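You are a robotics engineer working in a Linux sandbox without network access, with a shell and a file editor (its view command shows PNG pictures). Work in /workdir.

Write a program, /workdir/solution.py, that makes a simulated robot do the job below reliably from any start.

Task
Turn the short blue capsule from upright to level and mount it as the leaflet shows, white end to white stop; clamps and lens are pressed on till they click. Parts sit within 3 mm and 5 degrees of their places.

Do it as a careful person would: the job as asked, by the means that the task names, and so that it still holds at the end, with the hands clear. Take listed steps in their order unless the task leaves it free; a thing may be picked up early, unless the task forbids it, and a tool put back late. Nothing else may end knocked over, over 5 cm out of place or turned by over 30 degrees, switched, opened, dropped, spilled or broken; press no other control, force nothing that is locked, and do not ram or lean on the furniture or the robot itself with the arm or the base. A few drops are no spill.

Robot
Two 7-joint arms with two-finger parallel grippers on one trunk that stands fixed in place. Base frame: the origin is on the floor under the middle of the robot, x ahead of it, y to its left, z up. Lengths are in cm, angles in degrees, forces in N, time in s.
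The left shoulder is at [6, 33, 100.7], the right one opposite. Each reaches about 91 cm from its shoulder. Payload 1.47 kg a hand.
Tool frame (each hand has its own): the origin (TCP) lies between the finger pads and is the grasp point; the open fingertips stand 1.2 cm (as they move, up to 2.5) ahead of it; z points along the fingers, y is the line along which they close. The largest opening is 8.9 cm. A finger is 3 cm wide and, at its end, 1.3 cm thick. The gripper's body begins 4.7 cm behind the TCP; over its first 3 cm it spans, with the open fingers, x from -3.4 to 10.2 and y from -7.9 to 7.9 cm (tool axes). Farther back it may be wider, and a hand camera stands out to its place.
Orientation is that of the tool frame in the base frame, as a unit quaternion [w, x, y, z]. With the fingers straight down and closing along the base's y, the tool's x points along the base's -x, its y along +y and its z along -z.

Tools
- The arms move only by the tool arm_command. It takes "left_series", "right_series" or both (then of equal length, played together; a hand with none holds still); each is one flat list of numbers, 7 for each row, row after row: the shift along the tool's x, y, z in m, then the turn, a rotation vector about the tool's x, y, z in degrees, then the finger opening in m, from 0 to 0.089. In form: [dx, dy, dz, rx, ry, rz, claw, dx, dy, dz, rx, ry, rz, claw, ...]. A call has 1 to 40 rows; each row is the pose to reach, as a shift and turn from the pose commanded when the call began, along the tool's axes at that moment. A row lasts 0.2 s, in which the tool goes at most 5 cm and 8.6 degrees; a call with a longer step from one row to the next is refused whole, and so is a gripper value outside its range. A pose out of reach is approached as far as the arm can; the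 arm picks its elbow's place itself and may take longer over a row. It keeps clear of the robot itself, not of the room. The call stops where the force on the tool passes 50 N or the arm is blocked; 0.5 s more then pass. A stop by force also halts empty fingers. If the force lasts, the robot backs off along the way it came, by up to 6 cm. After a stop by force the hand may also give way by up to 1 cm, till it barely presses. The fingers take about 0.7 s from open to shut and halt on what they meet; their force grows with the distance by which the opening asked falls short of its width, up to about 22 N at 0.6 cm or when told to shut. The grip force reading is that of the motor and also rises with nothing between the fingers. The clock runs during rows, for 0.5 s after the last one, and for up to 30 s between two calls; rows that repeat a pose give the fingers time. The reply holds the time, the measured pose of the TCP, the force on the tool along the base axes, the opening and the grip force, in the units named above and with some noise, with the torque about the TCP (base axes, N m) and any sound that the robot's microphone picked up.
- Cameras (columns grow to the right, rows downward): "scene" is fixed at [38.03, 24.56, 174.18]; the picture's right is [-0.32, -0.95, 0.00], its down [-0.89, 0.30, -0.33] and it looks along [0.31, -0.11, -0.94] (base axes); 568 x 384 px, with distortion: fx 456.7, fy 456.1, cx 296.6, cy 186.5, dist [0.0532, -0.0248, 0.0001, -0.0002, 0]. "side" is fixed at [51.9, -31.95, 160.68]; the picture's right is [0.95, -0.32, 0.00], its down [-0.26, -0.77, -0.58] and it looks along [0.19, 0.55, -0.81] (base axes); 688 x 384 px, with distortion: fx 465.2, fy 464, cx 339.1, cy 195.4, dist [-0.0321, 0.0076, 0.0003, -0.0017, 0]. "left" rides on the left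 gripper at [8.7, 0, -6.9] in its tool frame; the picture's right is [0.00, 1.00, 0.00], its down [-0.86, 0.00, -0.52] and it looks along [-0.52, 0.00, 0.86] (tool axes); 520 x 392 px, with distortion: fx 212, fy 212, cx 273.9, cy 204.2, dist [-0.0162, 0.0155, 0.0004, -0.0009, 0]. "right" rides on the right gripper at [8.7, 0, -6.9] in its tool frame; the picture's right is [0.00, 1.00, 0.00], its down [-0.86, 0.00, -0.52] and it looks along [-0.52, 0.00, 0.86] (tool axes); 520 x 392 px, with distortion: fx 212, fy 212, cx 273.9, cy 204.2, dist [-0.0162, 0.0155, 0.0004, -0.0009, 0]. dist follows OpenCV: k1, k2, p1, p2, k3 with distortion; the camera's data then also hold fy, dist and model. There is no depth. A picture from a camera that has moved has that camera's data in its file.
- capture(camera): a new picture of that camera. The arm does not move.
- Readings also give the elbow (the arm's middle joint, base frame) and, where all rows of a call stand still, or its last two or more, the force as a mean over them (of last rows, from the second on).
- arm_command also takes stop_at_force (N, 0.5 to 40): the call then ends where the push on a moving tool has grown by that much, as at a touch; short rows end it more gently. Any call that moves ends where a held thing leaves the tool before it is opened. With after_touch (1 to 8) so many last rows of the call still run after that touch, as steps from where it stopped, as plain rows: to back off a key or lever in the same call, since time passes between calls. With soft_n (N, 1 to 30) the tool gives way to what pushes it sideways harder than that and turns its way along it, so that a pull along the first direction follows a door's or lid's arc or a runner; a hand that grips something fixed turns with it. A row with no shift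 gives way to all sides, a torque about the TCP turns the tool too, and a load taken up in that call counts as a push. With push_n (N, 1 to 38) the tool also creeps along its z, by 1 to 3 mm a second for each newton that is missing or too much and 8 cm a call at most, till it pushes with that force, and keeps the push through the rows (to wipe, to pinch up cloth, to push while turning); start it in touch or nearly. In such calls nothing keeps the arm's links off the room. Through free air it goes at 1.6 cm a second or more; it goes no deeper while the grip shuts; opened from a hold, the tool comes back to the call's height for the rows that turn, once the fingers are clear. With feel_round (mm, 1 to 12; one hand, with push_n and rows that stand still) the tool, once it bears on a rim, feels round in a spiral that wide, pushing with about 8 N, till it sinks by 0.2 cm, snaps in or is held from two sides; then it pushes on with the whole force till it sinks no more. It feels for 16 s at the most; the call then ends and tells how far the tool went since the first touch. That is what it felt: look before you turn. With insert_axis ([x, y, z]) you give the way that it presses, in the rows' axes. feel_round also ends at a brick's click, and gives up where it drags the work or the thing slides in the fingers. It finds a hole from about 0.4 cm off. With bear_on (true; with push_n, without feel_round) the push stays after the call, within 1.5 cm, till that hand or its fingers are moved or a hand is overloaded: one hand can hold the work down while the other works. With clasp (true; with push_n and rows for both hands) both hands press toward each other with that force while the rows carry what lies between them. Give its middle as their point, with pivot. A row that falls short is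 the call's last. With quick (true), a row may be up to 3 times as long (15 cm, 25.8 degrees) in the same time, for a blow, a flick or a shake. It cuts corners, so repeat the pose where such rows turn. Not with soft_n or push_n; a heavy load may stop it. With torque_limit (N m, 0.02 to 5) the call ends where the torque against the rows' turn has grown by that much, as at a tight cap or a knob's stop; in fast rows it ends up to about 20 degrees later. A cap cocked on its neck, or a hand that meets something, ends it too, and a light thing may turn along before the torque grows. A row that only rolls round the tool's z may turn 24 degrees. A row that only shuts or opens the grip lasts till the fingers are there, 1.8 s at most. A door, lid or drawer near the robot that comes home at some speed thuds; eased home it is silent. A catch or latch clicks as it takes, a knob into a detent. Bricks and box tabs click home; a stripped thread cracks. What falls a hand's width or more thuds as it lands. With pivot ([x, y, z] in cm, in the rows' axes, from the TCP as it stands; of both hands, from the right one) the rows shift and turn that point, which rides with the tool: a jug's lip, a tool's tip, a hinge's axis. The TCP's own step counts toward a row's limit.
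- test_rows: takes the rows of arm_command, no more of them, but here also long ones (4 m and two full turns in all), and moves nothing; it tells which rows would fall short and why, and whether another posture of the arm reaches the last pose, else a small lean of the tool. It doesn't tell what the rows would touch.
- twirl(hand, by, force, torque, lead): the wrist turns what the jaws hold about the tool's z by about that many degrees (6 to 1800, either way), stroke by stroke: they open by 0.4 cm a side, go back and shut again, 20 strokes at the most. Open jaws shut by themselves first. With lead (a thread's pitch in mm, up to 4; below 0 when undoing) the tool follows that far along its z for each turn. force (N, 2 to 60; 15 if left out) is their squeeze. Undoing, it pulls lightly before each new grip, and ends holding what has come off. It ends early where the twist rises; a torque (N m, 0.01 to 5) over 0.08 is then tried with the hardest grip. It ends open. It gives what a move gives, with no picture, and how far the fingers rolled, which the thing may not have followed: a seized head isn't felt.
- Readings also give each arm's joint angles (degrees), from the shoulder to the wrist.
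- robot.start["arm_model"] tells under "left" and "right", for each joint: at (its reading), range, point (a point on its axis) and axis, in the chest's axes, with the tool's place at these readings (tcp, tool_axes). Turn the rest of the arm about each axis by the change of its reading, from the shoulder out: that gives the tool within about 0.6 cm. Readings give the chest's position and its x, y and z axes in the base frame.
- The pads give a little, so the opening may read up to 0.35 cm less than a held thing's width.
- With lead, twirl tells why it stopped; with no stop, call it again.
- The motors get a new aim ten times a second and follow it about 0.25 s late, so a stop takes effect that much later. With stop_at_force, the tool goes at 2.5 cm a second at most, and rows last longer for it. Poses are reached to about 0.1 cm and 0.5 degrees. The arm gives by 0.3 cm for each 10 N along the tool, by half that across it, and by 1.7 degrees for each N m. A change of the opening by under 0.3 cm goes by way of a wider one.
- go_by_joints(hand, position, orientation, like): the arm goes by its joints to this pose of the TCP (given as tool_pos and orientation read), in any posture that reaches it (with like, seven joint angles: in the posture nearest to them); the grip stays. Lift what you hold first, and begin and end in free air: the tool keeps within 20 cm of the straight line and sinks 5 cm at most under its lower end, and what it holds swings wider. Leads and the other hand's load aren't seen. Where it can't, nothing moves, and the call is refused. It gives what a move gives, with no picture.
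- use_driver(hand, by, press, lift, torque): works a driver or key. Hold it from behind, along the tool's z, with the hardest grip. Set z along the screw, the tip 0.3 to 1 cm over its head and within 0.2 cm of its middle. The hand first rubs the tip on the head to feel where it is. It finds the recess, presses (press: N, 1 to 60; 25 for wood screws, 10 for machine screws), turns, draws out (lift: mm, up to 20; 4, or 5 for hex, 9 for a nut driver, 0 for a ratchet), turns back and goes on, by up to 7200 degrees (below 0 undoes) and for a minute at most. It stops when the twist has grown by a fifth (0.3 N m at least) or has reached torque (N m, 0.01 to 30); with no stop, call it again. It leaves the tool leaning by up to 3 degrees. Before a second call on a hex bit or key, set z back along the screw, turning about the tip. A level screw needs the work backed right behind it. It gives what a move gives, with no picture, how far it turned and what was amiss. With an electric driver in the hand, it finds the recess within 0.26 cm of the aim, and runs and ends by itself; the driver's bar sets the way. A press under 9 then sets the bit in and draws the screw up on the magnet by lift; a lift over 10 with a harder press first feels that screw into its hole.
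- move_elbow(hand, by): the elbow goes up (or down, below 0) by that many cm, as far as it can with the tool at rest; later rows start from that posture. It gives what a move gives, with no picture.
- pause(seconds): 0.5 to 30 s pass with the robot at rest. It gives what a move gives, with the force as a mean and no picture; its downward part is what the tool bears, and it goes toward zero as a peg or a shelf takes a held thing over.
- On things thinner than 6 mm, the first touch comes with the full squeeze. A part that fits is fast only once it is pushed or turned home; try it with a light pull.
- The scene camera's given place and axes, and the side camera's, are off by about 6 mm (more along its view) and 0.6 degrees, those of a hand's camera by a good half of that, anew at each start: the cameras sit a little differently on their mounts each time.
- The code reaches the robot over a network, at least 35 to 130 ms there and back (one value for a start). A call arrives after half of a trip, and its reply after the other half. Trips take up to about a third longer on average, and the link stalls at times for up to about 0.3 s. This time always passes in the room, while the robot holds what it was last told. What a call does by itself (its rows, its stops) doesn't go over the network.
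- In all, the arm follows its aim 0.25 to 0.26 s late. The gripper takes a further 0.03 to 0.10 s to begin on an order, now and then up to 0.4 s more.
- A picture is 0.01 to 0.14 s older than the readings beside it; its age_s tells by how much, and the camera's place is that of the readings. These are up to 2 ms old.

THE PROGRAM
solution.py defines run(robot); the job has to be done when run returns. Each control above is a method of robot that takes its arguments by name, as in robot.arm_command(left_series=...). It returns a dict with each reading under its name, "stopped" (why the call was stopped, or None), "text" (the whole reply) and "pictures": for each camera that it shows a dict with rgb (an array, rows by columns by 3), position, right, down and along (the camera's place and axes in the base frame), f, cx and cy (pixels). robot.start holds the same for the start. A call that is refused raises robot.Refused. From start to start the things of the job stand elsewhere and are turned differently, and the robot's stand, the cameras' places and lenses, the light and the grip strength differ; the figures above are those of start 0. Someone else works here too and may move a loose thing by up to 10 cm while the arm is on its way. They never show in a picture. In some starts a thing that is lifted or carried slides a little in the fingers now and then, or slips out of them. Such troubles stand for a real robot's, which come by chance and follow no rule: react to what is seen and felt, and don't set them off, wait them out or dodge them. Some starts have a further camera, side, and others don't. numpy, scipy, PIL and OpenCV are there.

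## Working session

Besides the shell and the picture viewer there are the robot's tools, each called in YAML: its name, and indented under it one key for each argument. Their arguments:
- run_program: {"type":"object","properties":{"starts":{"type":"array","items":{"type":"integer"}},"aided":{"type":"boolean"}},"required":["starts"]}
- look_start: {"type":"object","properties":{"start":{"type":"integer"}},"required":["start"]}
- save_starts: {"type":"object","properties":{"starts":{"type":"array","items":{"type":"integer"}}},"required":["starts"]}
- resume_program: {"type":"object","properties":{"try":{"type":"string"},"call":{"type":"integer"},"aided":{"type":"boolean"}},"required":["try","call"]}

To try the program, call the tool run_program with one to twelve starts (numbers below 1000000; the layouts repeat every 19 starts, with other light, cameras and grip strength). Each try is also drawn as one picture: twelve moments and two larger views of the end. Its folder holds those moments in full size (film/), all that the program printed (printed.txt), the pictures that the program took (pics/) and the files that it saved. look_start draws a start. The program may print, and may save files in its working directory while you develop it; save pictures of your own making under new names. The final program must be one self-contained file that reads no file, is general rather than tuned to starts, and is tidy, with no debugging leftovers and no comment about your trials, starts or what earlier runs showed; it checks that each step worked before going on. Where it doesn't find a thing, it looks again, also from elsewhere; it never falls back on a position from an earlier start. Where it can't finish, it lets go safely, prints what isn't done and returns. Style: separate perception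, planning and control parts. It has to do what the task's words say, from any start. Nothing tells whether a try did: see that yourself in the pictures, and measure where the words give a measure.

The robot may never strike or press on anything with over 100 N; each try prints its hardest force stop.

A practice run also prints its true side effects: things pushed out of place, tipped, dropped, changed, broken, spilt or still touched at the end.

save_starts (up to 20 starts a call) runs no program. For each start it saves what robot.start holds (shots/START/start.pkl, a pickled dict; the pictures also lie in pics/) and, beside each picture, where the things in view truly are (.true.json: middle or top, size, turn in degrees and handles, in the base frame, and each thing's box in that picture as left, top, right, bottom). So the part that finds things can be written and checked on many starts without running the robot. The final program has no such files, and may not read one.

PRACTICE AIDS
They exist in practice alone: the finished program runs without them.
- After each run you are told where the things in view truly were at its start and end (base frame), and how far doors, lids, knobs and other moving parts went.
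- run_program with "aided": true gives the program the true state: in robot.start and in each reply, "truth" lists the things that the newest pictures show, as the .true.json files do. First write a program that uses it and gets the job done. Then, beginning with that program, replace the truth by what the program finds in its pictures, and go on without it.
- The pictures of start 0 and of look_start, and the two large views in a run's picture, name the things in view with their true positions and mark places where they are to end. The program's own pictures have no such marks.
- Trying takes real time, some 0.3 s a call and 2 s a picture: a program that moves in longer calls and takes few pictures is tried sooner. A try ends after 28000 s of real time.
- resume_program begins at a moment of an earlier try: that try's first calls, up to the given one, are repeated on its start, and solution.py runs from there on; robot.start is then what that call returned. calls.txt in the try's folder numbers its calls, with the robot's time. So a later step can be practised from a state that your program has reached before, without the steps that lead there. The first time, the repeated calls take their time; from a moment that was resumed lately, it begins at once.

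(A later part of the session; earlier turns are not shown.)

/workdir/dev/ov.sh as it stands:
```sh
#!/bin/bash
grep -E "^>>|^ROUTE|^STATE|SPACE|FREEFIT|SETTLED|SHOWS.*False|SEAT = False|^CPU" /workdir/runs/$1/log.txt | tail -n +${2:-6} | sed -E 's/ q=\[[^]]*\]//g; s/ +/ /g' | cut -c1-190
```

```bash
cd /workdir/dev; cat p55_skills.py
```

```text
# ======================================================================
# Control: looking, taking and placing
# ======================================================================

FEELING_PATTERN = [(0, 0)] + [(r * np.cos(a), r * np.sin(a)) for r, count in ((0.17, 6), (0.33, 9))
                              for a in np.arange(count) * 2.4]


@dataclass
class Load:
    """A part in a hand."""
    thing: Thing
    grasp: Grasp    # as it really lies in the fingers

    @property
    def grip(self):
        return inverse(self.grasp.tool)

    @grip.setter
    def grip(self, p):
        self.grasp = replace(self.grasp, tool=inverse(p))

    def balls(self):
        points = apply(self.grip, self.thing.kind.shape.skin[::8])
        return np.c_[points, np.full(len(points), 0.3)]


class Worker:
    """The skills of the robot; each checks its outcome and raises Trouble if that is bad."""

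    def __init__(self, robot):
        self.rig, self.bench = Rig(robot), Bench()
        self.planner = Planner(robot.start, self.bench)
        self.fixed_cameras = [c for c in ("scene", "side") if c in robot.start["pictures"]]
        self.mounts = {hand: [] for hand in HANDS}      # measurements of how its camera sits
        self.loads = dict.fromkeys(HANDS)

    # ---------- looking ----------

    def look(self, camera):
        """A View from a camera, knowing what of the robot is in its way."""
        view = View(self.rig.picture(camera))
        view.arms = np.concatenate([self.planner.cover(hand, self.rig.joints(hand))
                                    for hand in HANDS if hand != camera])
        if camera in HANDS:
            opening, load = round(self.rig.width(camera), 1), self.loads[camera]
            view.tool = self.rig.tool(camera)
            view.own = [(finger_shape(opening), view.tool), (palm_shape(opening), view.tool)]
            mounts = self.mounts[camera]
            if load:
                view.own.append((load.thing.kind.shape, view.tool @ load.grip))
            elif len(mounts) < 7:
                twist, support = fit_mount(view, opening)
                mounts += [twist] * int(support > 0.7)
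            if mounts:
                view.pose = view.tool @ CAMERA @ from_twist(np.median(mounts, axis=0))
        return view

    def overview(self):
        """Views from the fixed cameras, with both arms out of the way."""
        for hand in HANDS:
            self.park(hand)
        views = [self.look(camera) for camera in self.fixed_cameras]
        for view in views if self.bench.bracket.seen_close else ():
            self.bench.align(view)
        return views

    def looks_at(self, target, distance, angles):
        """Views of a target from the hands' cameras, for each (slant, swing) that is in reach."""
        for slant, swing in angles:
            lookout = self.planner.lookout(target, distance, slant, swing)
            if lookout:
                hand, joints = lookout
                self.travel(hand, joints)
                self.rig.move(hand, self.rig.aims[hand])
                yield self.look(hand)

    def scan(self):
        """Lists of views of the bench: from the fixed cameras, then piece by piece from above."""
        yield self.overview()
        for x, y in ((64, 0), (64, 32), (64, -32), (80, 25), (80, -25)):
            for view in self.looks_at(np.array([x, y, BENCH]), 42, [(15, 0)]):
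                yield [view]

    def inspect(self, thing):
        """Measure a thing from close by, from other sides too if need be."""
        slant = 45 if thing.middle[2] > BENCH + 6 else 20
        for view in self.looks_at(thing.middle, 27, [(slant, 0), (40, 50), (40, -50)]):
            if self.bench.measure(view, thing):
                return
        thing.forget()
        raise Trouble(f"the {thing.kind.name} does not show from close by")

    def examine(self, part, place):
        """Look for a part near a place from three sides; tells whether it was found."""
        distance = 24 if part.kind is LENS else 31
        views = list(self.looks_at(place, distance, [(10, 0), (42, 65), (42, -65)]))
        if len(views) < 3:
            views += self.looks_at(place, distance, [(42, 0)])
        if views and gap(pose(place), self.bench.bracket.pose)[0] < 22:
            self.bench.locate(views[0], self.bench.bracket, 4.0)
        return len(views) > 1 and self.bench.examine(views, part, place)

    def track_down(self, part):
        """Find a part that is lost, however it lies."""
        for k, views in enumerate(self.scan()):
            part.pose = self.bench.sighting(views, part)    # for now, to keep clear of it
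            if part.pose is not None and self.examine(part, part.middle):
                return
            part.forget()
            if k == 0 and self.examine(part, self.bench.bracket.middle):
                return
        raise Lost(f"the {part.kind.name} is nowhere to be seen")

    def watch(self, hand, thing):
        """Take a new picture and measure in it the hand's load, if any, and a thing on the bench."""
        view, load = self.look(hand), self.loads[hand]
        if load:
            kind = load.thing.kind
            grip, support = fit_grip(view, kind, load.grip, self.rig.width(hand))
            if support > 0.4:
                load.grip = grip
                view.own[2] = (kind.shape, view.tool @ grip)
        if thing and not self.bench.locate(view, thing):
            thing.forget()
            raise Trouble(f"the {thing.kind.name} is no longer where it was")
        return view

    # ---------- moving ----------

    def check(self, hand, stopped=None):
        """Raise Trouble if the hand has lost its load or a move was cut short."""
        load = self.loads[hand]
        if load and (self.rig.width(hand) < load.grasp.width - 0.8 or "left the" in str(stopped)):
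            self.loads[hand] = None
            for _ in range(2):      # a call that notices the loss ends early
                self.rig.grip(hand, load.grasp.opening)
            raise Trouble(f"the {load.thing.kind.name} slipped out of the fingers")
        if stopped:
            raise Trouble(f"the {hand} arm was stopped: {stopped}")

    def go(self, hand, target, step=2.0, **options):
        """A straight move that has to arrive."""
        self.check(hand, self.rig.move(hand, target, step, **options))
        if not near(self.rig.tool(hand), target, 0.6, 2.5):
            raise Trouble(f"the {hand} arm does not reach its aim")

    def travel(self, hand, goal):
        """Go through free air to a posture, once the other arm is out of the way."""
        if goal is not PARKED:
            self.park(other_hand(hand))
        load = self.loads[hand].balls() if self.loads[hand] else np.zeros((0, 4))
        for attempt in range(4):
            paths = self.planner.paths(hand, self.rig.joints(hand), goal, load,
                                       self.rig.joints(other_hand(hand)))
            if len(paths) <= attempt:
                break
            try:
                for joints in paths[attempt]:
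                    self.check(hand, self.rig.swing(hand, self.planner.arms[hand], joints))
                return
            except self.rig.robot.Refused:
                continue
        if goal is PARKED or self.is_parked(hand):
            raise Trouble(f"the {hand} arm has no free path")
        self.travel(hand, PARKED)
        self.travel(hand, goal)

    def is_parked(self, hand):
        return np.abs(self.rig.joints(hand) - PARKED)[:6].max() < 12

    def park(self, hand):
        if not self.is_parked(hand):
            self.travel(hand, PARKED)

    def draw_back(self, hand):
        """Take an open hand straight out from among the things, and up."""
        tool = self.rig.aims[hand]
        if self.planner.lowest(tool) < BENCH + HEADROOM:
            tool = tool @ shift(z=-BACK)
            self.rig.move(hand, tool, 1.0)
        tall = any(p.pose is None or p.pose[2, 3] > BENCH + 6 for p in self.bench.loose(CAPSULE))
        lack = BENCH + (19 if tall else HEADROOM) - self.planner.lowest(tool)
        if lack > 0.3:
            self.rig.move(hand, shift(z=lack) @ tool)

    # ---------- taking ----------

    def take(self, thing, stop):
        """Grasp a part, with a new look at each step on the way in."""
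        hand, grasp, kind = stop.hand, stop.grasp, thing.kind
        self.travel(hand, stop.joints["clear"])
        self.rig.grip(hand, grasp.opening)
        self.go(hand, stop.clear)
        self.bench.measure_neighbours(self.watch(hand, thing), thing)
        height = stop.clear[2, 3] - (stop.part @ grasp.tool @ shift(z=-BACK))[2, 3]
        steps = [(h, BACK) for h in np.linspace(height, 0, int(height / 5 + 0.7) + 1)[1:]]
        for rise, back in steps + [(0, 3), (0, 0)]:
            part = thing.nearest(stop.part)
            if not near(part, stop.part, 2.5, 15) or not self.planner.fits(hand, grasp, thing, part):
                raise Moved(f"the {kind.name} is not where the grasp was planned")
            target = shift(z=rise) @ part @ grasp.tool @ shift(z=-back)
            self.go(hand, target, 0.5, stop_at_force=6)
            if back:
                self.watch(hand, thing)
        grip = inverse(self.rig.tool(hand)) @ thing.nearest(stop.part)
        self.rig.grip(hand, 0)
        if abs(self.rig.width(hand) - grasp.width) > 0.6:
            self.rig.grip(hand, grasp.opening)
            thing.forget()
            raise Trouble(f"the fingers did not close on the {kind.name}")
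        self.loads[hand] = Load(thing, replace(grasp, tool=inverse(between_pads(grip, grasp))))
        thing.forget()

    def lift(self, hand):
        """Raise the load straight up, high enough to travel, and see how it lies in the fingers."""
        load, tool = self.loads[hand], self.rig.aims[hand]
        lack = BENCH + HEADROOM - apply(tool @ load.grip, load.thing.kind.shape.corners)[:, 2].min()
        if lack > 0.3:
            self.go(hand, shift(z=lack) @ tool, 1.0)
            self.watch(hand, None)

    # ---------- placing ----------

    def bring(self, hand, part):
        """Carry the load to high over a pose that it is to take; gives the Stop there."""
        self.lift(hand)
        load, obstacles = self.loads[hand], self.planner.obstacles(hand)
        kind = load.thing.kind
        stop = (self.planner.stop(hand, kind, load.grasp, part, obstacles)
                or self.planner.best_stop(hand, kind, load.grasp, part, obstacles))
        if stop is None:
            raise Trouble(f"the {kind.name} can't be put there as it is held")
        if not near(self.rig.tool(hand), stop.above, 4, 15):
            self.travel(hand, stop.joints["above"])
        self.go(hand, stop.above)
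        return stop

    def lower(self, hand, target, force):
        """Lower the tool to a pose till its load touches; gives how far over it that was."""
        self.rig.move(hand, shift(z=-0.8) @ target, force / 12, stop_at_force=force)
        self.check(hand)
        return self.rig.tool(hand)[2, 3] - target[2, 3]

    def ease(self, hand, tare):
        """Take the push or pull off the load."""
        for _ in range(4):
            force = (self.rig.force - tare)[2]
            if abs(force) < 2:
                break
            self.rig.rise(hand, force / 25)

    def holds(self, hand, tare):
        """Whether the load stays where it is under a light pull; if not, it ends a little up."""
        start = self.rig.tool(hand)[2, 3]
        self.ease(hand, tare)
        for _ in range(5):
            self.rig.rise(hand, 0.22)
            if (self.rig.force - tare)[2] < -2.6:
                self.rig.move(hand, shift(z=start - self.rig.aims[hand][2, 3]) @ self.rig.aims[hand])
                return True
            if self.rig.tool(hand)[2, 3] > start + 0.55:
                break
        return False

    def press(self, hand, target, tare):
        """Press a load that is in its guides home; tells whether it sits."""
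        kind = self.loads[hand].thing.kind
        for force in (kind.touch + 3, kind.touch * 2 + 5) if kind.clicks else (7,):
            if not self.rig.clicked:
                self.check(hand, self.rig.push(hand, force, 8))
        if kind.clicks:
            return self.holds(hand, tare)
        return abs(self.rig.tool(hand)[2, 3] - target[2, 3]) < 0.5

    def seat(self, hand, target, tries):
        """Feel the load into its seat from just over it; tells whether it sits.

        A lead-in pushes the load toward the seat; on a flat rim, spots round about are tried.
        """
        kind = self.loads[hand].thing.kind
        tare, self.rig.clicked = self.rig.feel(hand), False
        spots, aim, pressed = iter(FEELING_PATTERN), target, 0
        for _ in range(tries):
            short = self.lower(hand, aim, kind.touch)
            if short > kind.entry and kind is not LENS and not self.rig.clicked:
                self.check(hand, self.rig.push(hand, kind.touch, 5))
                short = self.rig.tool(hand)[2, 3] - target[2, 3]
            aside, here = (self.rig.force - tare) * (1, 1, 0), self.rig.tool(hand)
            if self.rig.clicked or -0.65 < short <= kind.entry:
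                if self.press(hand, target, tare):
                    self.ease(hand, tare)
                    return True
                pressed += 1
            if short <= -0.65 or pressed > tries // 3:
                break
            if np.linalg.norm(aside) > 1.8 and kind is not LENS:
                off = (here[:3, 3] - target[:3, 3]) * (1, 1, 0) + 0.15 * unit(aside)
                aim = target = pose(off) @ target
            else:
                aim = pose((*next(spots), 0)) @ target
            height = max(short, kind.entry) + 0.7
            self.rig.move(hand, shift(z=height - short) @ here, 0.3)
            self.rig.move(hand, shift(z=height) @ aim, 0.3)
        return False

    def let_go(self, hand):
        self.rig.grip(hand, self.loads[hand].grasp.opening)
        self.loads[hand] = None
        self.draw_back(hand)

    def peek(self, hand):
        """Measure the bracket from beside a load that hides it from straight above."""
        above, load = self.rig.aims[hand], self.loads[hand].balls()
        sides = [above @ shift(y=y) for y in (11, -11, 8, -8)]
        sides = [p for p in sides if self.planner.passable(hand, self.rig.joints(hand), p, load)]
        for side in sides[:2]:
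            self.go(hand, side, 3.0)
            view = self.watch(hand, None)
            self.go(hand, above, 3.0)
            if self.bench.locate(view, self.bench.bracket):
                return
        raise Trouble("the bracket does not show beside the load")

    def mount(self, hand, seat, planned):
        """Put the load into its seat on the bracket; planned is its pose there as it was routed."""
        load, bracket = self.loads[hand], self.bench.bracket
        part, kind = load.thing, load.thing.kind
        in_sight = None if kind is CAPSULE else bracket

        def aim():
            return Thing(kind, bracket.pose @ seat).nearest(planned)

        def line_up():
            """Bring the load to just over its seat; tells whether that stayed where it was."""
            if in_sight:
                self.watch(hand, bracket)
            else:
                self.peek(hand)
            for height in (kind.hover + 2.5, kind.hover, kind.hover)[0 if in_sight else 2:]:
                if not near(aim(), planned, 2.5, 12):
                    return False
                self.go(hand, shift(z=height) @ aim() @ load.grasp.tool, 0.5, stop_at_force=6)
                self.watch(hand, in_sight)
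            if near(aim(), planned, 2.5, 12):
                self.go(hand, shift(z=kind.hover) @ aim() @ load.grasp.tool)
            return near(aim(), planned, 2.5, 12)

        here = self.rig.tool(hand)
        seated = near(here @ load.grip, aim(), 0.7, 6) and self.seat(hand, here, 1)
        for tries in (3, 7, len(FEELING_PATTERN)):
            if not seated:
                planned = self.bring(hand, aim()).part
                seated = line_up() and self.seat(hand, aim() @ load.grasp.tool, tries)
        if not seated:
            raise Trouble(f"the {kind.name} does not go into its seat")
        self.let_go(hand)
        self.confirm(hand, part, seat)

    def confirm(self, hand, part, seat):
        """Count a part as mounted if a picture shows it in its seat."""
        bracket = self.bench.bracket
        part.pose = bracket.pose @ seat
        further = self.looks_at(part.middle, 27, [(25, 0), (40, 50), (40, -50)])
        for view in itertools.chain([self.look(hand)], further):
            self.bench.locate(view, bracket, 4.0)
            if self.bench.shows_seated(view, part, seat):
                return self.bench.set_seat(part, seat)
        part.forget()
        raise Trouble(f"the {part.kind.name} does not show in its seat")

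    def set_down(self, hand, spot):
        """Put the load down on the bench and leave it there."""
        self.lift(hand)
        load = self.loads[hand]
        part = load.thing
        spot = self.bring(hand, self.planner.footing(load.grasp, spot)).part
        self.watch(hand, None)
        self.go(hand, shift(z=2) @ spot @ load.grasp.tool)
        self.lower(hand, spot @ load.grasp.tool, 3)
        part.pose = shift(z=BENCH - apply(spot, part.kind.shape.corners)[:, 2].min()) @ spot
        self.let_go(hand)

    def put_aside(self, hand):
        """Set the load down on any free spot that the hand reaches."""
        self.lift(hand)
        load, obstacles = self.loads[hand], self.planner.obstacles(hand)
        kind = load.thing.kind
        for rest, place in itertools.product(kind.rests + kind.falls,
                                             self.planner.resting_places(load.thing)):
            spots = [self.planner.footing(load.grasp, pose(place) @ turned)
                     for turned in kind.turns(rest, 30)]
            stop = cheapest(self.planner.best_stop(hand, kind, load.grasp, spot, obstacles)
                            for spot in spots)
            if stop and stop.cost < 4:
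                return self.set_down(hand, stop.part)
        raise Trouble(f"there is no place to put the {kind.name} down")

    def give_up(self, hand):
        """Lower the load straight down till it bears on something, and let it go there."""
        load, tool = self.loads[hand], self.rig.tool(hand)
        height = apply(tool @ load.grip, load.thing.kind.shape.corners)[:, 2].min() - BENCH
        self.lower(hand, shift(z=-height) @ tool, 4)
        self.let_go(hand)
```

```bash
cd /workdir/runs; grep -n -B14 -A6 "pop" 031_start3/log.txt | cut -c1-220 | head -60; echo; echo "free-air means:"; grep -h "rows4 " 026_start*/log.txt | sed -E 's/.*F(\[[^]]*\]) w([0-9.]*).*/\1 \2/' | head -40
```

```text
300-== take
301-   #186 t=397.7 r goj  at [ 66.58 -13.22  87.06] e[ 0.   -0.05 -0.11] F[ 0.2 -0.2 -0.5] w8.88 q[ 19  31  -2  94   5  46 -18]  
302-   #187 t=398.8 r rows1  at [ 66.59 -13.21  87.07] e[ 0.01 -0.04 -0.1 ] F[-0.18  0.15  0.13] w8.88   
303-   #188 t=400.0 r rows3  at [ 66.59 -13.2   87.07] e[ 0.01 -0.03 -0.1 ] F[ 0.08  0.09 -0.14] w8.88   
304-  look 42 right 0.0s 
305-    refine clamp [ 67.57 -12.52  74.8 ] d [ 0.05  0.02  0.   -0.62] 0.76 ERR [-0.04 -0.   -0.05  0.   -0.   -0.49] tilt0
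306-    refine lens [71.77  3.92 74.  ] d [-0.01 -0.07  0.   -0.  ] 1.00 ERR [ 0.01 -0.19  0.    0.    0.    0.  ] tilt0
307-   #190 t=402.6 r rows7 {'stop_at_force': 6} at [ 66.7  -13.1   84.85] e[ 0.1   0.01 -0.  ] F[ 0.2 -0.1  0.6] w8.88   
308-  look 43 right 0.0s 
309-    refine clamp [ 67.64 -12.42  74.8 ] d [0.11 0.05 0.   0.2 ] 0.78 ERR [ 0.08  0.05 -0.05  0.   -0.   -0.29] tilt0
310-   #192 t=405.4 r rows9 {'stop_at_force': 6} at [ 67.16 -12.76  81.97] e[ 0.04 -0.02  0.07] F[ 0.5 -0.5  0.6] w8.88   
311-  look 44 right 0.0s 
312-    refine clamp [ 67.64 -12.48  74.8 ] d [-0.03 -0.05  0.   -0.09] 0.75 ERR [ 0.04 -0.   -0.05  0.   -0.   -0.38] tilt0
313-   #194 t=408.1 r rows8 {'stop_at_force': 6} at [ 67.69 -12.57  79.01] e[ 0.13 -0.04  0.06] F[0.8 0.5 0.8] w8.88   
314:   #195 t=409.7 r rows1  at [ 67.67 -12.54  79.05] e[ 0.11 -0.01  0.1 ] F[-0.62  0.69  0.41] w7.81   ['heard: pop']
315-== mount
316-   #196 t=411.1 r rows4  at [ 67.67 -12.54  79.05] e[ 0.11 -0.01  0.1 ] F[-0.8   1.45 -0.06] w7.81   
317-   #197 t=412.4 r rows5 {'stop_at_force': 4.0} at [ 67.69 -12.53  79.04] e[0.02 0.01 0.79] F[ 0.   1.  -0.5] w7.81  stopped in row 3 (right hand): the force on the tool changed by as much as was asked; the commanded 
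318-   LOWER = -0.009999999999990905
319-   #198 t=414.6 r rows8 {'push_n': 7.0} at [ 67.7  -12.52  79.03] e[ 0.01  0.01 -0.01] F[-4.3  -0.59  6.8 ] w7.81   
320-   #199 t=416.8 r rows8 {'push_n': 13.0} at [ 67.71 -12.52  79.02] e[ 0.01  0.   -0.01] F[-7.74 -1.74 12.47] w7.81   
--
378-== take
379-   #236 t=491.9 r goj  at [ 65.55 -13.63  87.3 ] e[0.01 0.02 0.03] F[ 0.2 -0.8 -0.3] w8.88 q[ 16  24   1 108  10  29 -23]  
380-   #237 t=492.9 r rows1  at [ 65.61 -13.66  87.3 ] e[ 0.07 -0.01  0.03] F[-0.12  0.13  0.12] w8.88   
381-   #238 t=494.1 r rows3  at [ 65.61 -13.66  87.31] e[ 0.07 -0.01  0.04] F[ 0.01 -0.14 -0.35] w8.88   
382-  look 54 right 0.0s 
383-    refine clamp [ 67.57 -12.47  74.8 ] d [ 0.03 -0.06  0.   -0.25] 0.69 ERR [ 0.07 -0.01 -0.05  0.    0.   -0.44] tilt0
384-    refine lens [71.79  4.07 74.  ] d [-0.05 -0.06  0.    0.  ] 1.00 ERR [ 0.08 -0.06  0.    0.    0.    0.  ] tilt0
385-   #240 t=496.9 r rows8 {'stop_at_force': 6} at [ 65.58 -13.61  84.76] e[-0.01  0.07 -0.  ] F[ 0.3 -0.4  0.1] w8.88   
386-  look 55 right 0.0s 
387-    refine clamp [ 67.55 -12.44  74.8 ] d [-0.    0.04  0.   -0.08] 0.72 ERR [ 0.07  0.03 -0.05  0.    0.   -0.52] tilt0
388-   #242 t=499.6 r rows8 {'stop_at_force': 6} at [ 66.41 -13.18  81.98] e[-0.04 -0.07  0.04] F[-0.1  0.5  0.2] w8.88   
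389-  look 56 right 0.0s 
390-    refine clamp [ 67.53 -12.6   74.8 ] d [-0.1  -0.12  0.    0.14] 0.73 ERR [-0.03 -0.1  -0.05  0.    0.   -0.38] tilt0
391-   #244 t=502.3 r rows8 {'stop_at_force': 6} at [ 67.33 -12.75  79.19] e[ 0.03 -0.01  0.06] F[ 0.3 -0.7  0. ] w8.88   
392:   #245 t=503.9 r rows1  at [ 67.28 -12.57  79.03] e[-0.02  0.17 -0.1 ] F[-1.43  1.29  1.33] w7.8   ['heard: pop']
393-== mount
394-   #246 t=505.3 r rows4  at [ 67.28 -12.56  79.03] e[-0.02  0.18 -0.1 ] F[-1.95  1.97  1.87] w7.8   
395-   #247 t=506.5 r rows5 {'stop_at_force': 4.0} at [ 67.26 -12.57  79.03] e[-0.02 -0.    0.8 ] F[-1.2  2.2  1.5] w7.8  stopped in row 3 (right hand): the force on the tool changed by as much as was asked; the commande
396-   LOWER = 0.0
397-   #248 t=508.8 r rows8 {'push_n': 7.0} at [ 67.28 -12.57  79.03] e[0.02 0.   0.  ] F[-3.61  1.82  6.33] w7.8   
398-   #249 t=511.0 r rows8 {'push_n': 13.0} at [ 67.3  -12.56  79.02] e[ 0.02  0.01 -0.01] F[-6.91  0.76 12.32] w7.8   
--
528-  look 77 right 0.0s 
529-    refine clamp [75.41 -7.66 74.8 ] d [ 0.06 -0.17  0.    0.01] 0.70 ERR [ 0.06 -0.11 -0.05  0.    0.   -0.18] tilt0
530-   #333 t=663.2 r rows9 {'stop_at_force': 6} at [75.28 -7.8  79.05] e[ 0.1   0.   -0.08] F[-0.8 -0.1  0.3] w8.88   
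531-   #334 t=664.8 r rows1  at [75.23 -7.74 79.21] e[0.05 0.06 0.08] F[-1.88  0.62  1.58] w7.8   
532-== mount
533-   #335 t=666.2 r rows4  at [75.23 -7.74 79.21] e[0.05 0.06 0.08] F[-2.18  1.36  2.14] w7.8   
534-   #336 t=667.6 r rows5 {'stop_at_force': 4.0} at [75.23 -7.74 79.21] e[0.  0.  0.8] F[ 0.3  1.6 -0.4] w7.8  stopped in row 4 (right hand): the force on the tool changed by as much as was asked; the commanded pose no
535-   LOWER = 0.0
536-   #337 t=669.8 r rows8 {'push_n': 7.0} at [75.23 -7.74 79.21] e[0. 0. 0.] F[-4.92  0.16  6.44] w7.8   
537-   #338 t=672.0 r rows8 {'push_n': 13.0} at [75.23 -7.74 79.2 ] e[ 0.    0.   -0.01] F[-8.96 -1.38 12.48] w7.8   
538-   #339 t=674.0 r rows7  at [75.23 -7.74 79.2 ] e[-0.   -0.   -0.41] F[-6.32 -0.64  7.91] w7.8   
539-   #340 t=675.9 r rows6  at [75.23 -7.74 79.2 ] e[ 0.   -0.   -0.23] F[-5.08  0.25  5.78] w7.8   
540-   #341 t=677.7 r rows6  at [75.23 -7.74 79.21] e[ 0.    0.   -0.37] F[-3.3   0.74  3.28] w7.8   
541-   #342 t=679.5 r rows6  at [75.24 -7.74 79.21] e[ 0.01  0.   -0.22] F[-1.81  1.67  0.76] w7.8   
542:   #343 t=681.5 r rows6  at [75.23 -7.88 79.53] e[ 0.   -0.14 -0.12] F[-0.87  0.03 -1.95] w7.8   ['heard: pop']
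543-   #344 t=682.7 r rows3  at [75.33 -7.78 79.27] e[ 0.1  -0.04  0.07] F[-0.6 -0.3  4.1] w7.8   

free-air means:
[-0.21 -0.17 -1.53] 5.6
[ 0.2   0.13 -0.06] 7.8
[ 0.06  0.18 -0.35] 7.8
[-0.9 -0.2 -1.1] 8.86
[-0.4  0.4 -0.6] 2.17
[-0.19 -0.04  0.16] 2.17
[-0.09  0.04 -1.32] 5.63
[ 0.06  0.04 -0.18] 7.82
[-0.4  0.5  0. ] 8.87
[0.04 0.14 0.1 ] 7.83
[0. 0. 1.] 7.83
[ 0.8 -0.1 -0.8] 8.89
[ 1.2 -0.3 -0.7] 2.13
[ 0.02  0.34 -0.13] 2.13
[-0.2 -0.8 -0.3] 2.13
[0.1 0.8 0.2] 2.13
[-0.18 -0.08 -0.05] 2.13
[-0.7  0.7  0.3] 2.13
[-0.23 -0.01 -0.1 ] 2.13
[-0.1 -0.4  0.2] 2.16
[0.21 0.11 0.12] 2.16
[-0.2  0.8  0.1] 2.16
[ 0.   -0.35  0.11] 2.16
[-0.02 -0.04 -1.33] 5.58
[ 0.14 -0.01 -0.14] 7.8
[ 0.4  0.2 -0.2] 8.87
[-0.08 -0.04  0.04] 7.81
[-0.2  0.9  0.7] 8.88
[-0.2 -0.4 -0.6] 2.2
[-0.19  0.24 -0.17] 2.2
[-0.1  0.2 -0.1] 2.2
[-0.1 -0.8 -0.8] 2.2
[-0.08  0.12 -0.09] 2.2
[ 0.22 -0.15 -1.48] 5.61
[-0.26 -0.27 -0.02] 7.8
[ 0.1  0.1 -0.4] 8.88
[ 0.06 -0.06  0.11] 7.78
[-0.8 -0.3 -0.1] 8.86
[0.2 0.2 0.2] 2.21
[ 0.02 -0.28 -0.21] 2.21
```

```bash
cd /workdir/dev; cat t4.py tplan.py lib.py; ./ov.sh 031_start7 | head -40
```

```text
exec(open('/workdir/dev/lib.py').read())
L=load_log(sys.argv[1]); kind=KINDS[sys.argv[2]]
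_fe=fit_edges
def fit_edges(tr,st,*a):
    r=_fe(tr,st,*a)
    if len(tr)>1: R.append((r[1],r[0]))
    return r
for i in map(int,sys.argv[3:]):
    views=[view_of(L[j]) for j in range(i,i+3)]; b=bench_of(L[i+2]); R=[]
    t=[t for t in L[i]['truth'] if kind.name in t['name']][0]
    part=b.loose(kind)[0]; t0=time.time(); ok=b.examine(views,part,np.array(t['centre']))
    print(ok,t['tilt'],t['yaw'],part.middle-t['centre'],part.pose[:3,2],'%.0fs'%(time.time()-t0))

exec(open('lib.py').read())
LF={0:(92,8,-85),1:(94,-14,-80),2:(76.5,13,-92),3:(87,-1.5,-81),4:(86,1,-86),5:(81,3,-98),6:(91,4,-90),7:(83,7.5,-83),8:(96,-16.5,-78),9:(90,-16.5,-98),10:(86,-7.5,-80),11:(89.5,-7,-75),12:(90,4,-99),13:(77.6,-7.3,-99),14:(93.5,2,-99),15:(87,-10,-97),16:(86.5,-12,-90),17:(88,6,-97),18:(84.5,-7,-88)}
def setup(s):
    d=pickle.load(open(f'../shots/{s}/start.pkl','rb')); b=Bench(); T=truth_of(s)
    for t in T:
        for th in b.things:
            if th.pose is None and th.kind.name==t['name'].split()[-1]: th.pose=true_pose(t); break
    x,y,a=LF[s]; b.leaflet.pose=shift(x,y,74)@turn('z',a)@LEAFLET.stand
    return d,b
def desc(st,kind):
    c=st.part@st.grasp.tool
    return f"{st.hand[0]} g{(kind.grasps+kind.rescues).index(st.grasp)} w{st.grasp.width} gc{st.grasp.cost:.1f} tilt{np.degrees(np.arccos(-c[2,2])):.0f} c={st.cost:.1f} q={st.joints['above'].round().astype(int)}"
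def play(d,b,tag):
    P=Planner(d,b); q={h:PARKED for h in HANDS}
    for th in(b.bracket,b.parts[0]):
        t0=time.time(); h,j=P.lookout(apply(th.pose,th.kind.shape.corners.mean(0)),27,45 if th.kind is CAPSULE else 20); print(tag,' look',h,P.arms[h].tool(j)[:3,3],j.round(),len(P.paths(h,PARKED,j)[0]),'%.1fs'%(time.time()-t0))
    for kind in(CAPSULE,CLAMP,CLAMP,LENS):
        for it in range(3):
            t0=time.time()
            try:
                r=cheapest(Router(P,p,collections.Counter()).route() for p in b.loose(kind)); t1=time.time(); h=r.take.hand; o=q[HANDS[1-HANDS.index(h)]]
                p1=P.paths(h,q[h],r.take.joints['clear'],np.zeros((0,4)),o); keep=r.thing.pose; r.thing.pose=None
                load=np.c_[apply(inverse(r.take.grasp.tool),kind.shape.skin[::8]),np.full(len(kind.shape.skin[::8]),0.3)]
                p2=P.paths(h,r.take.joints['above'],r.leave.joints['above'],load,o)
                if not p1 or not p2: raise Trouble(f'path {len(p1)} {len(p2)} '+desc(r.take,kind)+desc(r.leave,kind))
                p1,p2=p1[0],p2[0]
            except Trouble as e: print(tag,'  FAIL',kind.name,e); return False
            print(tag,' ',kind.name,desc(r.take,kind),'->',desc(r.leave,kind),'SEAT' if r.seat is not None else f'DOWN {to_twist(r.leave.part)[[0,1,5]]}',len(p1),len(p2),f'{t1-t0:.1f}s {time.time()-t1:.1f}s')
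            if r.seat is not None: b.set_seat(r.thing,r.seat); break
            r.thing.pose=r.leave.part
    return True
if __name__=='__main__':
  for s in range(int(sys.argv[1]),int(sys.argv[2])):
    d,b=setup(s); play(d,b,s)
import glob,pickle,json,sys,time
for f in sorted(glob.glob('/workdir/dev/p[0-9][0-9]_*.py')): exec(compile(open(f).read(),f,'exec'))
sys.path.insert(0,'/workdir/dev'); from mont import mont
np.set_printoptions(precision=2,suppress=True,linewidth=170)
def truth_of(s):
    th={}
    for f in glob.glob(f'/workdir/shots/{s}/pics/*.true.json'):
        for t in json.load(open(f))['things']: th[(t['name'],tuple(t['centre']))]=t
    return list(th.values())
def true_pose(t):
    c=t['centre']; n=t['name']
    if 'blue' in n:
        if t['tilt']>45: return shift(c[0],c[1],74)@turn('z',t['yaw']+180)@CAPSULE.stand
        return shift(*c)@turn('z',t['yaw'])@shift(z=-0.4)
    h={'bracket':2.6,'clamp':3.55,'lens':1.1,'leaflet':13.3}[n.split()[-1]]
    X=shift(c[0],c[1],c[2]-h)@turn('z',t['yaw'])
    return X@shift(0,-9.65)@LEAFLET.stand if n=='leaflet' else X
def overlay(v,items,sc=1,gam=0.7):
    im=(255*np.clip(v.rgb[...,::-1]/230,0,1)**gam).astype('uint8')
    im=cv2.resize(im,None,fx=sc,fy=sc,interpolation=cv2.INTER_CUBIC)
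    for sh,p in items:
        if p is None: continue
        i,o=sh.edges_from(apply(inverse(p),v.eye)); u=v.pixels(apply(p,sh.points[i])); u=u[v.inside(u)]
        for a in (u+0.5)*sc-0.5: cv2.circle(im,(int(a[0]*16),int(a[1]*16)),6,(0,0,255),-1,cv2.LINE_AA,4)
    return im
def calibrate(v,w,starts=True):
    tool=v.pose@inverse(CAMERA); w=round(w,1); res=[]
    for o in (grid((-.5,0,.5),(-.4,0,.4),[0]) if starts else [np.zeros(3)]):
        res.append(fit_edges(v,finger_shape(w),v.pose@pose(o)@inverse(CAMERA),v.pose,[.4]*3+[.3]*3,10,[(palm_shape(w),tool)],outline_only=True))
    p,sup=max(res,key=lambda r:r[1])
    return inverse(v.pose)@tool@inverse(p)@v.pose,sup

KINDS={k.name:k for k in (LEAFLET,BRACKET,CAPSULE,CLAMP,LENS)}
def load_log(n):
    n=str(n).split('_'); return pickle.load(open(glob.glob(f'/workdir/runs/{int(n[0]):03d}_'+('*' if len(n)==1 else 'start'+n[1])+'/log.pkl')[0],'rb'))
def view_of(e):
    v=View(dict(right=e['pose'][:3,0],down=e['pose'][:3,1],along=e['pose'][:3,2],position=e['pose'][:3,3],f=e['focal'][0],fy=e['focal'][1],cx=e['centre'][0],cy=e['centre'][1],dist=e['lens'],rgb=e['rgb']))
    v.arms=e['arms']; v.tool=e['tool']
    if e['tool'] is not None:
        o=round(e['width'],1); v.own=[(finger_shape(o),v.tool),(palm_shape(o),v.tool)]
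        if e['load']: v.own.append((KINDS[e['load'][0]].shape,v.tool@e['load'][1]))
    return v
def bench_of(e):
    b=Bench()
    for t,(n,p,c,seat) in zip(b.things,e['things']):
        t.pose,t.seen_close=p,c
        if seat is not None: b.set_seat(t,min(t.kind.seats,key=lambda s:np.abs(s-seat).sum()))
    return b
def show(n,idx,out='/workdir/m1.png',sc=1,cols=3,ov=True):
    L=load_log(n); ims=[]
    for i in idx:
        e=L[i]; v=view_of(e); b=bench_of(L[min(i+1,len(L)-1)])
        im=overlay(v,(b.placed()+v.own[2:]) if ov else [],sc); cv2.putText(im,f'{n}:{i}',(4,16),0,0.5,(0,255,255),1); ims.append(im)
    h=max(i.shape[0] for i in ims); w=max(i.shape[1] for i in ims)
    ims=[cv2.copyMakeBorder(i,0,h-i.shape[0],0,w-i.shape[1],0) for i in ims]; cols=min(cols,len(ims))
    ims+=[ims[0]*0]*(-len(ims)%cols)
    cv2.imwrite(out,np.vstack([np.hstack(ims[k:k+cols]) for k in range(0,len(ims),cols)]))
STATE leaflet [91.8 7.4 87.3] 0 -82.0
ROUTE capsule right g31 c=1.9 at [ 62.46 -22.94 82.48] up[1. 0. 0.] -> right g31 c=0.1 at [68.66 2.17 78.08] up[0. 0. 1.] SEAT 2.2s
>> INJECT capsule [72.75 -9.88 98.52] low 18.6 
STATE capsule [77.4 -0.5 76.6] 0 96.0
STATE leaflet [94.8 8.7 87.3] 0 -77.0
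>> Trouble: the capsule slipped out of the fingers.
 SPACE capsule 0.93 [77.44 -0.25 76.13] ERR [ 0.25 -0.07 -0.07 175.8 -3.11 -1.58] tilt0 14.4s
 FREEFIT 0.61 ERR [ 0.28 -0.16 -0.12 179.89 -0.21 -0.04] tilt0
 SETTLED capsule [77.28 -0.23 76.67] [-0. 0.63 -0.78] ERR [ 0.28 0.1 0.47 141. -0.17 -0.06] tilt0
ROUTE capsule left gPLUCK w5.6 gc2.1 c=2.1 at [77.28 -0.23 76.67] up[-0. 0.6 -0.8] -> None DOWN 19.1s
STATE capsule [ 59.2 -24. 82.5] 90 12.0
ROUTE capsule left g17 c=2.6 at [ 59.18 -23.86 82.48] up[1. 0. 0.] -> left g17 c=1.2 at [68.41 2.27 78.08] up[0. 0. 1.] SEAT 2.0s
>> Trouble: the bracket does not show beside the load.
STATE capsule [ 59.8 -24. 82.5] 90 90.0
ROUTE capsule right g30 c=0.2 at [ 59.34 -24.43 82.48] up[1. 0. 0.] -> right g30 c=0.1 at [68.41 2.27 78.08] up[0. 0. 1.] SEAT 1.9s
STATE capsule [68.4 2. 78.5] 0 -85.0
ROUTE clamp left g0 c=0.0 at [64.84 17.44 74. ] up[0. 0. 1.] -> left g0 c=0.2 at [67.84 6.86 74.85] up[0. 0. 1.] SEAT 4.5s
>> INJECT clamp [67.86 6.95 84.41] low 10.4 over
STATE clamp [68.2 5.7 79.2] 17 95.0
>> Trouble: the clamp slipped out of the fingers.
 SPACE clamp 0.66 [59.11 32.2 74.04] ERR [-0.36 -0.19 0.09 -3.11 6.74 -0.52] tilt0 9.7s
 FREEFIT 0.67 ERRC [-0.22 0.66 -0.29] tilt 4 vs 17 yaw -82 vs 95.0 z79.2
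 FREEFIT 0.83 ERR [ 0.08 -0.08 -0.18 -0.6 0.14 -0.57] tilt0
 SPACE clamp 0.90 [67.92 7.11 75.68] ERRC [-0.06 0.17 -0.21] tilt 21 vs 17 yaw -84 vs 95.0 z79.2 6.1s
 FREEFIT 0.51 ERRC [-0. 0.1 -0.09] tilt 18 vs 17 yaw -84 vs 95.0 z79.2
 SETTLED clamp [68. 6.86 75.74] [-0.3 -0.02 0.95] ERRC [-0. 0.1 -0.09] tilt 18 vs 17 yaw -84 vs 95.0 z79.2
ROUTE clamp left g3 c=0.2 at [68. 6.86 75.74] up[0.3 0. 1. ] -> left g3 c=0.2 at [68.04 6.85 74.85] up[0. 0. 1.] SEAT 3.4s
>> INJECT clamp [67.98 6.4 79.09] low 5.1 over
STATE clamp [68.1 6.7 78.4] 0 95.0
>> Trouble: the clamp slipped out of the fingers.
 SPACE clamp 0.63 [59.19 32.19 74.15] ERR [-0.37 -0.11 0.2 -0.96 5.91 2.2 ] tilt0 9.8s
 FREEFIT 0.55 ERR [ 0.18 -0.5 -0.12 -1.64 -0.94 -1.1 ] tilt0
 FREEFIT 0.79 ERR [-0.04 -0.24 0.12 -0.07 1.02 -0.36] tilt0
 SPACE clamp 0.80 [67.89 7.37 74.86] ERR [-0.69 -0.15 0.01 -0.85 7.13 -1.11] tilt0 8.1s
 FREEFIT 0.54 ERR [ 0.02 -0.04 -0.22 -0.29 0.77 -1.5 ] tilt0
 FREEFIT 0.56 ERR [-0.22 -0.04 -0.22 -0.35 3.03 -1.54] tilt0
 SETTLED clamp [68.07 6.73 74.8 ] [ 0. -0. 1.] ERR [-0.03 -0.02 -0.05 -0. -0. -1.54] tilt0
ROUTE clamp left g2 c=0.6 at [68.07 6.73 74.8 ] up[ 0. -0. 1.] -> left g2 c=0.1 at [67.97 6.48 74.85] up[0. 0. 1.] SEAT 3.5s
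ROUTE clamp left g1 c=0.0 at [58.76 33.53 74. ] up[0. 0. 1.] -> left g1 c=1.2 at [68.7 -2.54 74.85] up[0. 0. 1.] SEAT 1.8s
>> INJECT clamp [68.55 -2.46 84.31] low 10.3 over
```

```bash
cd /workdir/runs; grep -c "heard: pop" 0[12]*/log.txt 03*/log.txt | grep -v ":0"; echo; grep -h "HOLDS" 0*/log.txt | sort | uniq -c; echo; grep -h -B7 "HOLDS" 026_start1[145]/log.txt | cut -c1-170 | head -90
```

```text
031_start0/log.txt:1
031_start1/log.txt:1
031_start3/log.txt:3
031_start5/log.txt:1

      9    HOLDS = False
     57    HOLDS = True

   #121 t=270.2 l rows5  at [64.57 15.84 81.52] e[ 0.23 -0.03 -0.26] F[-0.1 -0.6 -0.9] w7.8   
   #122 t=271.5 l rows3  at [64.23 15.91 81.66] e[ 0.04  0.01 -0.12] F[-0.8  0.3  0.4] w7.8   
   #123 t=273.7 l rows10 {'stop_at_force': 4.0} at [64.33 15.93 79.76] e[0.14 0.03 0.63] F[-1.1  1.4  0.4] w7.8  stopped in row 8 (left hand): the force on the tool chang
   LOWER = -0.16777711505179127
   #124 t=275.5 l rows6  at [64.27 15.88 79.79] e[-0.06 -0.05 -0.19] F[-2.89  0.16 -2.03] w7.8   
   #125 t=277.4 l rows6  at [64.4  15.82 80.09] e[ 0.07 -0.11 -0.11] F[-0.6  -0.02 -5.32] w7.8   
   #126 t=278.7 l rows3  at [64.38 15.88 79.98] e[ 0.05 -0.05  0.22] F[-1.8  1.1 -3.3] w7.8   
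   HOLDS = True
--
   #163 t=339.7 l rows8 {'push_n': 7.0} at [72.83 13.26 78.97] e[ 0.   -0.06 -0.78] F[-3.04  0.2   4.3 ] w7.8   ['heard: snap']
   #164 t=341.6 l rows6  at [72.83 13.26 78.97] e[-0.    0.   -0.19] F[-4.2   0.56  4.73] w7.8   
   #165 t=343.4 l rows6  at [72.84 13.25 78.97] e[ 0.01 -0.01 -0.39] F[-2.47  0.21  2.  ] w7.8   
   #166 t=345.2 l rows6  at [72.84 13.25 78.97] e[-0.    0.   -0.09] F[ 2.15 -1.79 -0.09] w7.8   
   #167 t=347.1 l rows6  at [72.81 13.27 78.97] e[-0.03  0.02 -0.31] F[ 1.85 -1.98 -1.35] w7.8   
   #168 t=348.9 l rows6  at [72.97 13.35 79.24] e[ 0.13  0.1  -0.26] F[-0.08 -0.13 -6.32] w7.8   
   #169 t=350.1 l rows3  at [72.86 13.47 78.85] e[ 0.02  0.22 -0.12] F[ 1.  -1.3 -0.8] w7.8   
   HOLDS = True
--
    refine bracket [68.78 14.64 74.  ] d [-0.11  0.09  0.    0.08] 0.70 ERR [ 0.19 -0.    0.    0.    0.   -0.13] tilt0
   #197 t=396.4 l rows3  at [67.91 14.94 85.28] e[-0.02  0.03  0.05] F[ 0.9 -0.4 -0.3] w2.17   
   #198 t=397.9 l rows4  at [67.91 14.94 85.28] e[-0.02  0.03  0.05] F[-0.19 -0.04  0.16] w2.17   
   #199 t=400.9 l rows16 {'stop_at_force': 2.0} at [67.81 14.97 83.64] e[-0.12  0.06  0.61] F[-0.1  0.1  0.4] w2.17  stopped in row 11 (left hand): the force on the tool 
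   LOWER = -0.19235528800136592
   #200 t=402.7 l rows6  at [67.89 15.06 83.78] e[ 0.08  0.09 -0.08] F[-0.86 -0.11 -4.68] w2.17   
   #201 t=403.9 l rows3  at [67.88 14.87 83.66] e[ 0.07 -0.1   0.02] F[-0.5  0.9 -1. ] w2.17   
   HOLDS = True
--
    refine bracket [66.81 -0.24 74.  ] d [-0.16  0.03  0.    0.09] 0.85 ERR [-0.01  0.06  0.    0.    0.   -0.39] tilt0
   #91 t=196.6 l rows3  at [62.59  1.37 83.38] e[0.07 0.1  0.15] F[-0.3 -0.1 -0.3] w7.82   
   #92 t=198.0 l rows4  at [62.59  1.36 83.37] e[0.07 0.09 0.14] F[ 0.06  0.04 -0.18] w7.82   
   #93 t=201.7 l rows18 {'stop_at_force': 4.0} at [62.37  1.24 78.9 ] e[-0.15 -0.03  0.77] F[ 0.  -0.5  0.3] w7.82  stopped in row 15 (left hand): the force on the tool c
   LOWER = -0.030028299463040753
   #94 t=203.5 l rows6  at [62.42  1.42 78.87] e[ 0.05  0.18 -0.25] F[-0.01 -0.12 -2.99] w7.82   
   #95 t=204.7 l rows3  at [62.51  1.22 78.89] e[ 0.14 -0.02 -0.01] F[-2.1  0.8 -1.3] w7.82   
   HOLDS = True
--
   #125 t=253.3 l rows5 {'push_n': 4.0} at [71.17 -1.76 80.62] e[ 0.02 -0.01  0.02] F[-2.99  1.04  3.5 ] w7.83   
   #126 t=254.9 l rows5  at [71.24 -1.81 80.88] e[ 0.07 -0.05 -0.44] F[-0.5 -0.4 -0.6] w7.83   
   #127 t=256.4 l rows4  at [71.03 -1.7  81.45] e[0.   0.02 0.13] F[0. 0. 1.] w7.83   
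   #128 t=258.9 l rows11 {'stop_at_force': 4.0} at [70.92 -1.77 79.18] e[-0.11 -0.05  0.66] F[-0.2  0.7  0.5] w7.83  stopped in row 9 (left hand): the force on the tool c
   LOWER = -0.14189105523010426
   #129 t=260.7 l rows6  at [70.97 -1.62 79.28] e[ 0.05  0.15 -0.12] F[ 0.72 -0.55 -3.54] w7.83   
   #130 t=262.0 l rows3  at [71.01 -1.65 79.27] e[0.09 0.12 0.09] F[-2.5  0.3 -2.7] w7.83   
   HOLDS = True
--
   #162 t=322.6 l rows7  at [66.75 -0.18 84.42] e[-0.05  0.04 -0.3 ] F[ 1.08 -0.14  4.17] w2.13   
   #163 t=324.4 l rows6  at [66.74 -0.18 84.42] e[-0.06  0.04 -0.47] F[ 0.35 -0.35  3.34] w2.13   
   #164 t=326.2 l rows6  at [66.73 -0.4  84.31] e[-0.01 -0.22 -0.25] F[ 0.02 -0.05  2.65] w2.13   
   #165 t=328.1 l rows6  at [66.73 -0.41 84.31] e[-0.01 -0.23 -0.36] F[ 0.18 -0.11  2.41] w2.13   
   #166 t=329.9 l rows6  at [66.71 -0.22 84.62] e[-0.02  0.19  0.09] F[-0.12  0.08  0.  ] w2.13   
   #167 t=331.8 l rows6  at [66.61 -0.22 84.82] e[-0.12  0.19  0.07] F[ 0.14 -0.16 -0.14] w2.13   
   #168 t=333.6 l rows6  at [66.62 -0.28 85.02] e[-0.11  0.13  0.05] F[-0.09 -0.15 -0.18] w2.13   
   HOLDS = False
--
   #174 t=345.1 l rows7  at [66.77 -0.13 84.29] e[ 0.01  0.01 -0.32] F[ 0.51 -0.56  5.4 ] w2.13   
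   #175 t=346.9 l rows6  at [66.72 -0.09 84.3 ] e[-0.04  0.05 -0.53] F[ 0.8  -0.72  3.44] w2.13   
   #176 t=348.8 l rows6  at [66.58 -0.07 84.32] e[-0.14  0.02 -0.12] F[ 0.69 -0.24  2.48] w2.13   
   #177 t=350.6 l rows6  at [66.56 -0.06 84.32] e[-0.16  0.03 -0.23] F[ 0.05 -0.19  1.34] w2.13   
   #178 t=352.4 l rows6  at [66.58  0.09 84.63] e[-0.14  0.18 -0.14] F[0.04 0.03 0.09] w2.13   
   #179 t=354.3 l rows6  at [66.45  0.09 84.77] e[-0.27  0.18 -0.22] F[-0.01  0.07 -0.1 ] w2.13   
   #180 t=356.1 l rows6  at [66.35  0.14 85.07] e[-0.1   0.05  0.08] F[ 0.25 -0.03  0.06] w2.13   
   HOLDS = False
--
   #196 t=379.1 l rows7  at [66.96 -0.32 84.33] e[ 0.01  0.01 -0.32] F[ 0.32 -0.65  4.93] w2.13   
   #197 t=381.0 l rows6  at [66.97 -0.04 84.37] e[ 0.02  0.29 -0.48] F[ 0.71 -0.21  2.78] w2.13   
   #198 t=382.8 l rows6  at [66.94 -0.01 84.37] e[-0.03  0.03 -0.11] F[ 0.5  -0.4   2.32] w2.13   
   #199 t=384.7 l rows6  at [66.84 -0.11 84.3 ] e[-0.13 -0.07 -0.28] F[ 0.13 -0.27  2.63] w2.13   
   #200 t=386.5 l rows6  at [66.76 -0.16 84.5 ] e[-0.21 -0.12 -0.3 ] F[-0.02  0.01 -0.2 ] w2.13   
   #201 t=388.4 l rows6  at [66.91 -0.12 84.65] e[ 0.15  0.04 -0.07] F[ 0.13  0.36 -0.3 ] w2.13   
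   #202 t=390.2 l rows6  at [66.77 -0.13 84.91] e[ 0.01  0.03 -0.03] F[0.06 0.1  0.  ] w2.13   
   HOLDS = False
--
   #208 t=401.4 l rows7  at [66.98 -0.15 84.16] e[ 0.01  0.02 -0.32] F[ 0.3  -0.65  5.26] w2.13   
   #209 t=403.2 l rows6  at [66.96 -0.06 84.33] e[-0.01  0.11 -0.37] F[ 0.65 -0.94  2.85] w2.13   
   #210 t=405.3 l rows6  at [66.93 -0.04 84.34] e[-0.03  0.02 -0.11] F[ 0.53 -0.41  2.5 ] w2.13   
   #211 t=407.1 l rows6  at [66.78  0.07 84.37] e[-0.18  0.13 -0.18] F[ 0.8  -0.05  2.41] w2.13   
   #212 t=409.0 l rows6  at [66.85 -0.   84.47] e[-0.11  0.06 -0.3 ] F[-0.03 -0.05 -0.21] w2.13   
   #213 t=410.8 l rows6  at [66.7  -0.02 84.65] e[-0.26  0.04 -0.34] F[ 0.22 -0.13  0.14] w2.13   
   #214 t=412.7 l rows6  at [66.87 -0.07 84.98] e[ 0.17 -0.05  0.11] F[-0.09  0.18  0.05] w2.13   
   HOLDS = False
--
   #231 t=437.5 l rows6  at [66.78 -0.44 84.32] e[-0.02 -0.1  -0.62] F[ 0.52 -0.49  3.04] w2.13   
   #232 t=439.3 l rows6  at [66.82 -0.27 84.31] e[ 0.04  0.17 -0.14] F[ 0.55 -0.15  2.5 ] w2.13   
   #233 t=441.1 l rows6  at [66.8  -0.25 84.31] e[ 0.02  0.19 -0.24] F[ 0.21 -0.35  2.91] w2.13   
   #234 t=443.0 l rows6  at [66.73 -0.16 84.58] e[-0.05  0.28 -0.19] F[0.09 0.11 0.  ] w2.13   
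   #235 t=444.8 l rows6  at [66.69 -0.17 84.7 ] e[-0.09  0.27 -0.29] F[-0.23 -0.21 -0.14] w2.13   
   #236 t=446.7 l rows6  at [66.71 -0.27 84.92] e[ 0.02 -0.1   0.  ] F[-0.12  0.1   0.03] w2.13   
   #237 t=448.5 l rows6  at [66.82 -0.26 85.16] e[ 0.13 -0.09  0.02] F[-0.1   0.07 -0.11] w2.13   
   HOLDS = False
--
```

```bash
cd /workdir/runs; for d in */; do if ! grep -q INJECT $d/log.txt 2>/dev/null; then n=$(grep -c "slipped" $d/log.txt 2>/dev/null); t=$(grep -c "Trouble" $d/log.txt 2>/dev/null); echo -n "${d%/}:$n/$t  "; fi; done; echo; grep -n -B8 "does not show beside" 031_start7/log.txt | cut -c1-200
```

```text
002_start0:/  003_start0:/  004_start13:/  005_start7:/  006_start13:/  007_start13:/  008_start13:/  009_start13:/  010_start13:/  011_start13:/  012_start13:/  013_start13:/  014_start13:/  015_start13:/  016_start13:/  017_start0:/  017_start1:/  017_start2:/  017_start4:/  018_start0:/  018_start1:/  018_start2:/  018_start4:/  019_start2:/  020_start2:/  021_start0:/  022_start1:/  023_start0:/  023_start10:/  023_start11:/  023_start12:/  023_start13:/  023_start2:/  023_start3:/  023_start5:/  023_start6:/  023_start7:/  023_start8:/  023_start9:/  024_start11:1/1  024_start12:0/0  024_start3:0/2  024_start5:0/1  024_start9:5/19  025_start11:1/13  025_start2:0/0  025_start4:1/1  025_start9:2/8  026_start11:1/1  026_start14:0/1  026_start15:0/0  026_start16:0/0  026_start17:0/0  026_start18:2/2  026_start6:0/0  026_start8:0/4  027_start8:0/0  028_start8:0/0  029_start8:0/0  030_start8:0/0  031_start8:0/14  
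184-   #116 t=252.8 l rows13  at [ 58.93 -24.04  93.86] e[-0.14  0.04  0.13] F[-0.2  0.  -0.8] w5.6   
185-  look 27 left 0.0s 
186-    grip capsule d [ 0.08  0.    0.07 -0.31  0.52 -0.02] 0.68 ERR [ 10.71  -0.3    0.34 -85.7   -0.42   0.28] tilt90 0.2s
187-   #118 t=255.7 l goj  at [64.68 -8.3  90.2 ] e[-0.05  0.08  0.17] F[-1.7  0.1 -0.7] w5.6 q[ 40  59  24  59 -85  88  60]  
188-   #119 t=257.6 l goj  at [64.37  0.93 89.65] e[ 0.04 -0.03  0.08] F[-0.9  0.8 -1.9] w5.6 q[ 34  50  10  60 -41  82   1]  
189-   #120 t=259.7 l goj  at [64.95  3.49 95.36] e[ 0.06  0.09 -0.03] F[-0.5  0.4 -1.3] w5.6 q[ 26  41   1  60  -1  79 -58]  
190-   #121 t=261.0 l goj  at [68.47  1.66 87.44] e[0.   0.06 0.05] F[ 0.6  0.2 -1.8] w5.6 q[ 26  56   1  47  -2  77 -58]  
191-   #122 t=262.2 l rows3  at [68.41  1.66 87.46] e[-0.06  0.06  0.07] F[ 0.12  0.09 -1.48] w5.6   
192:>> Trouble: the bracket does not show beside the load.
```

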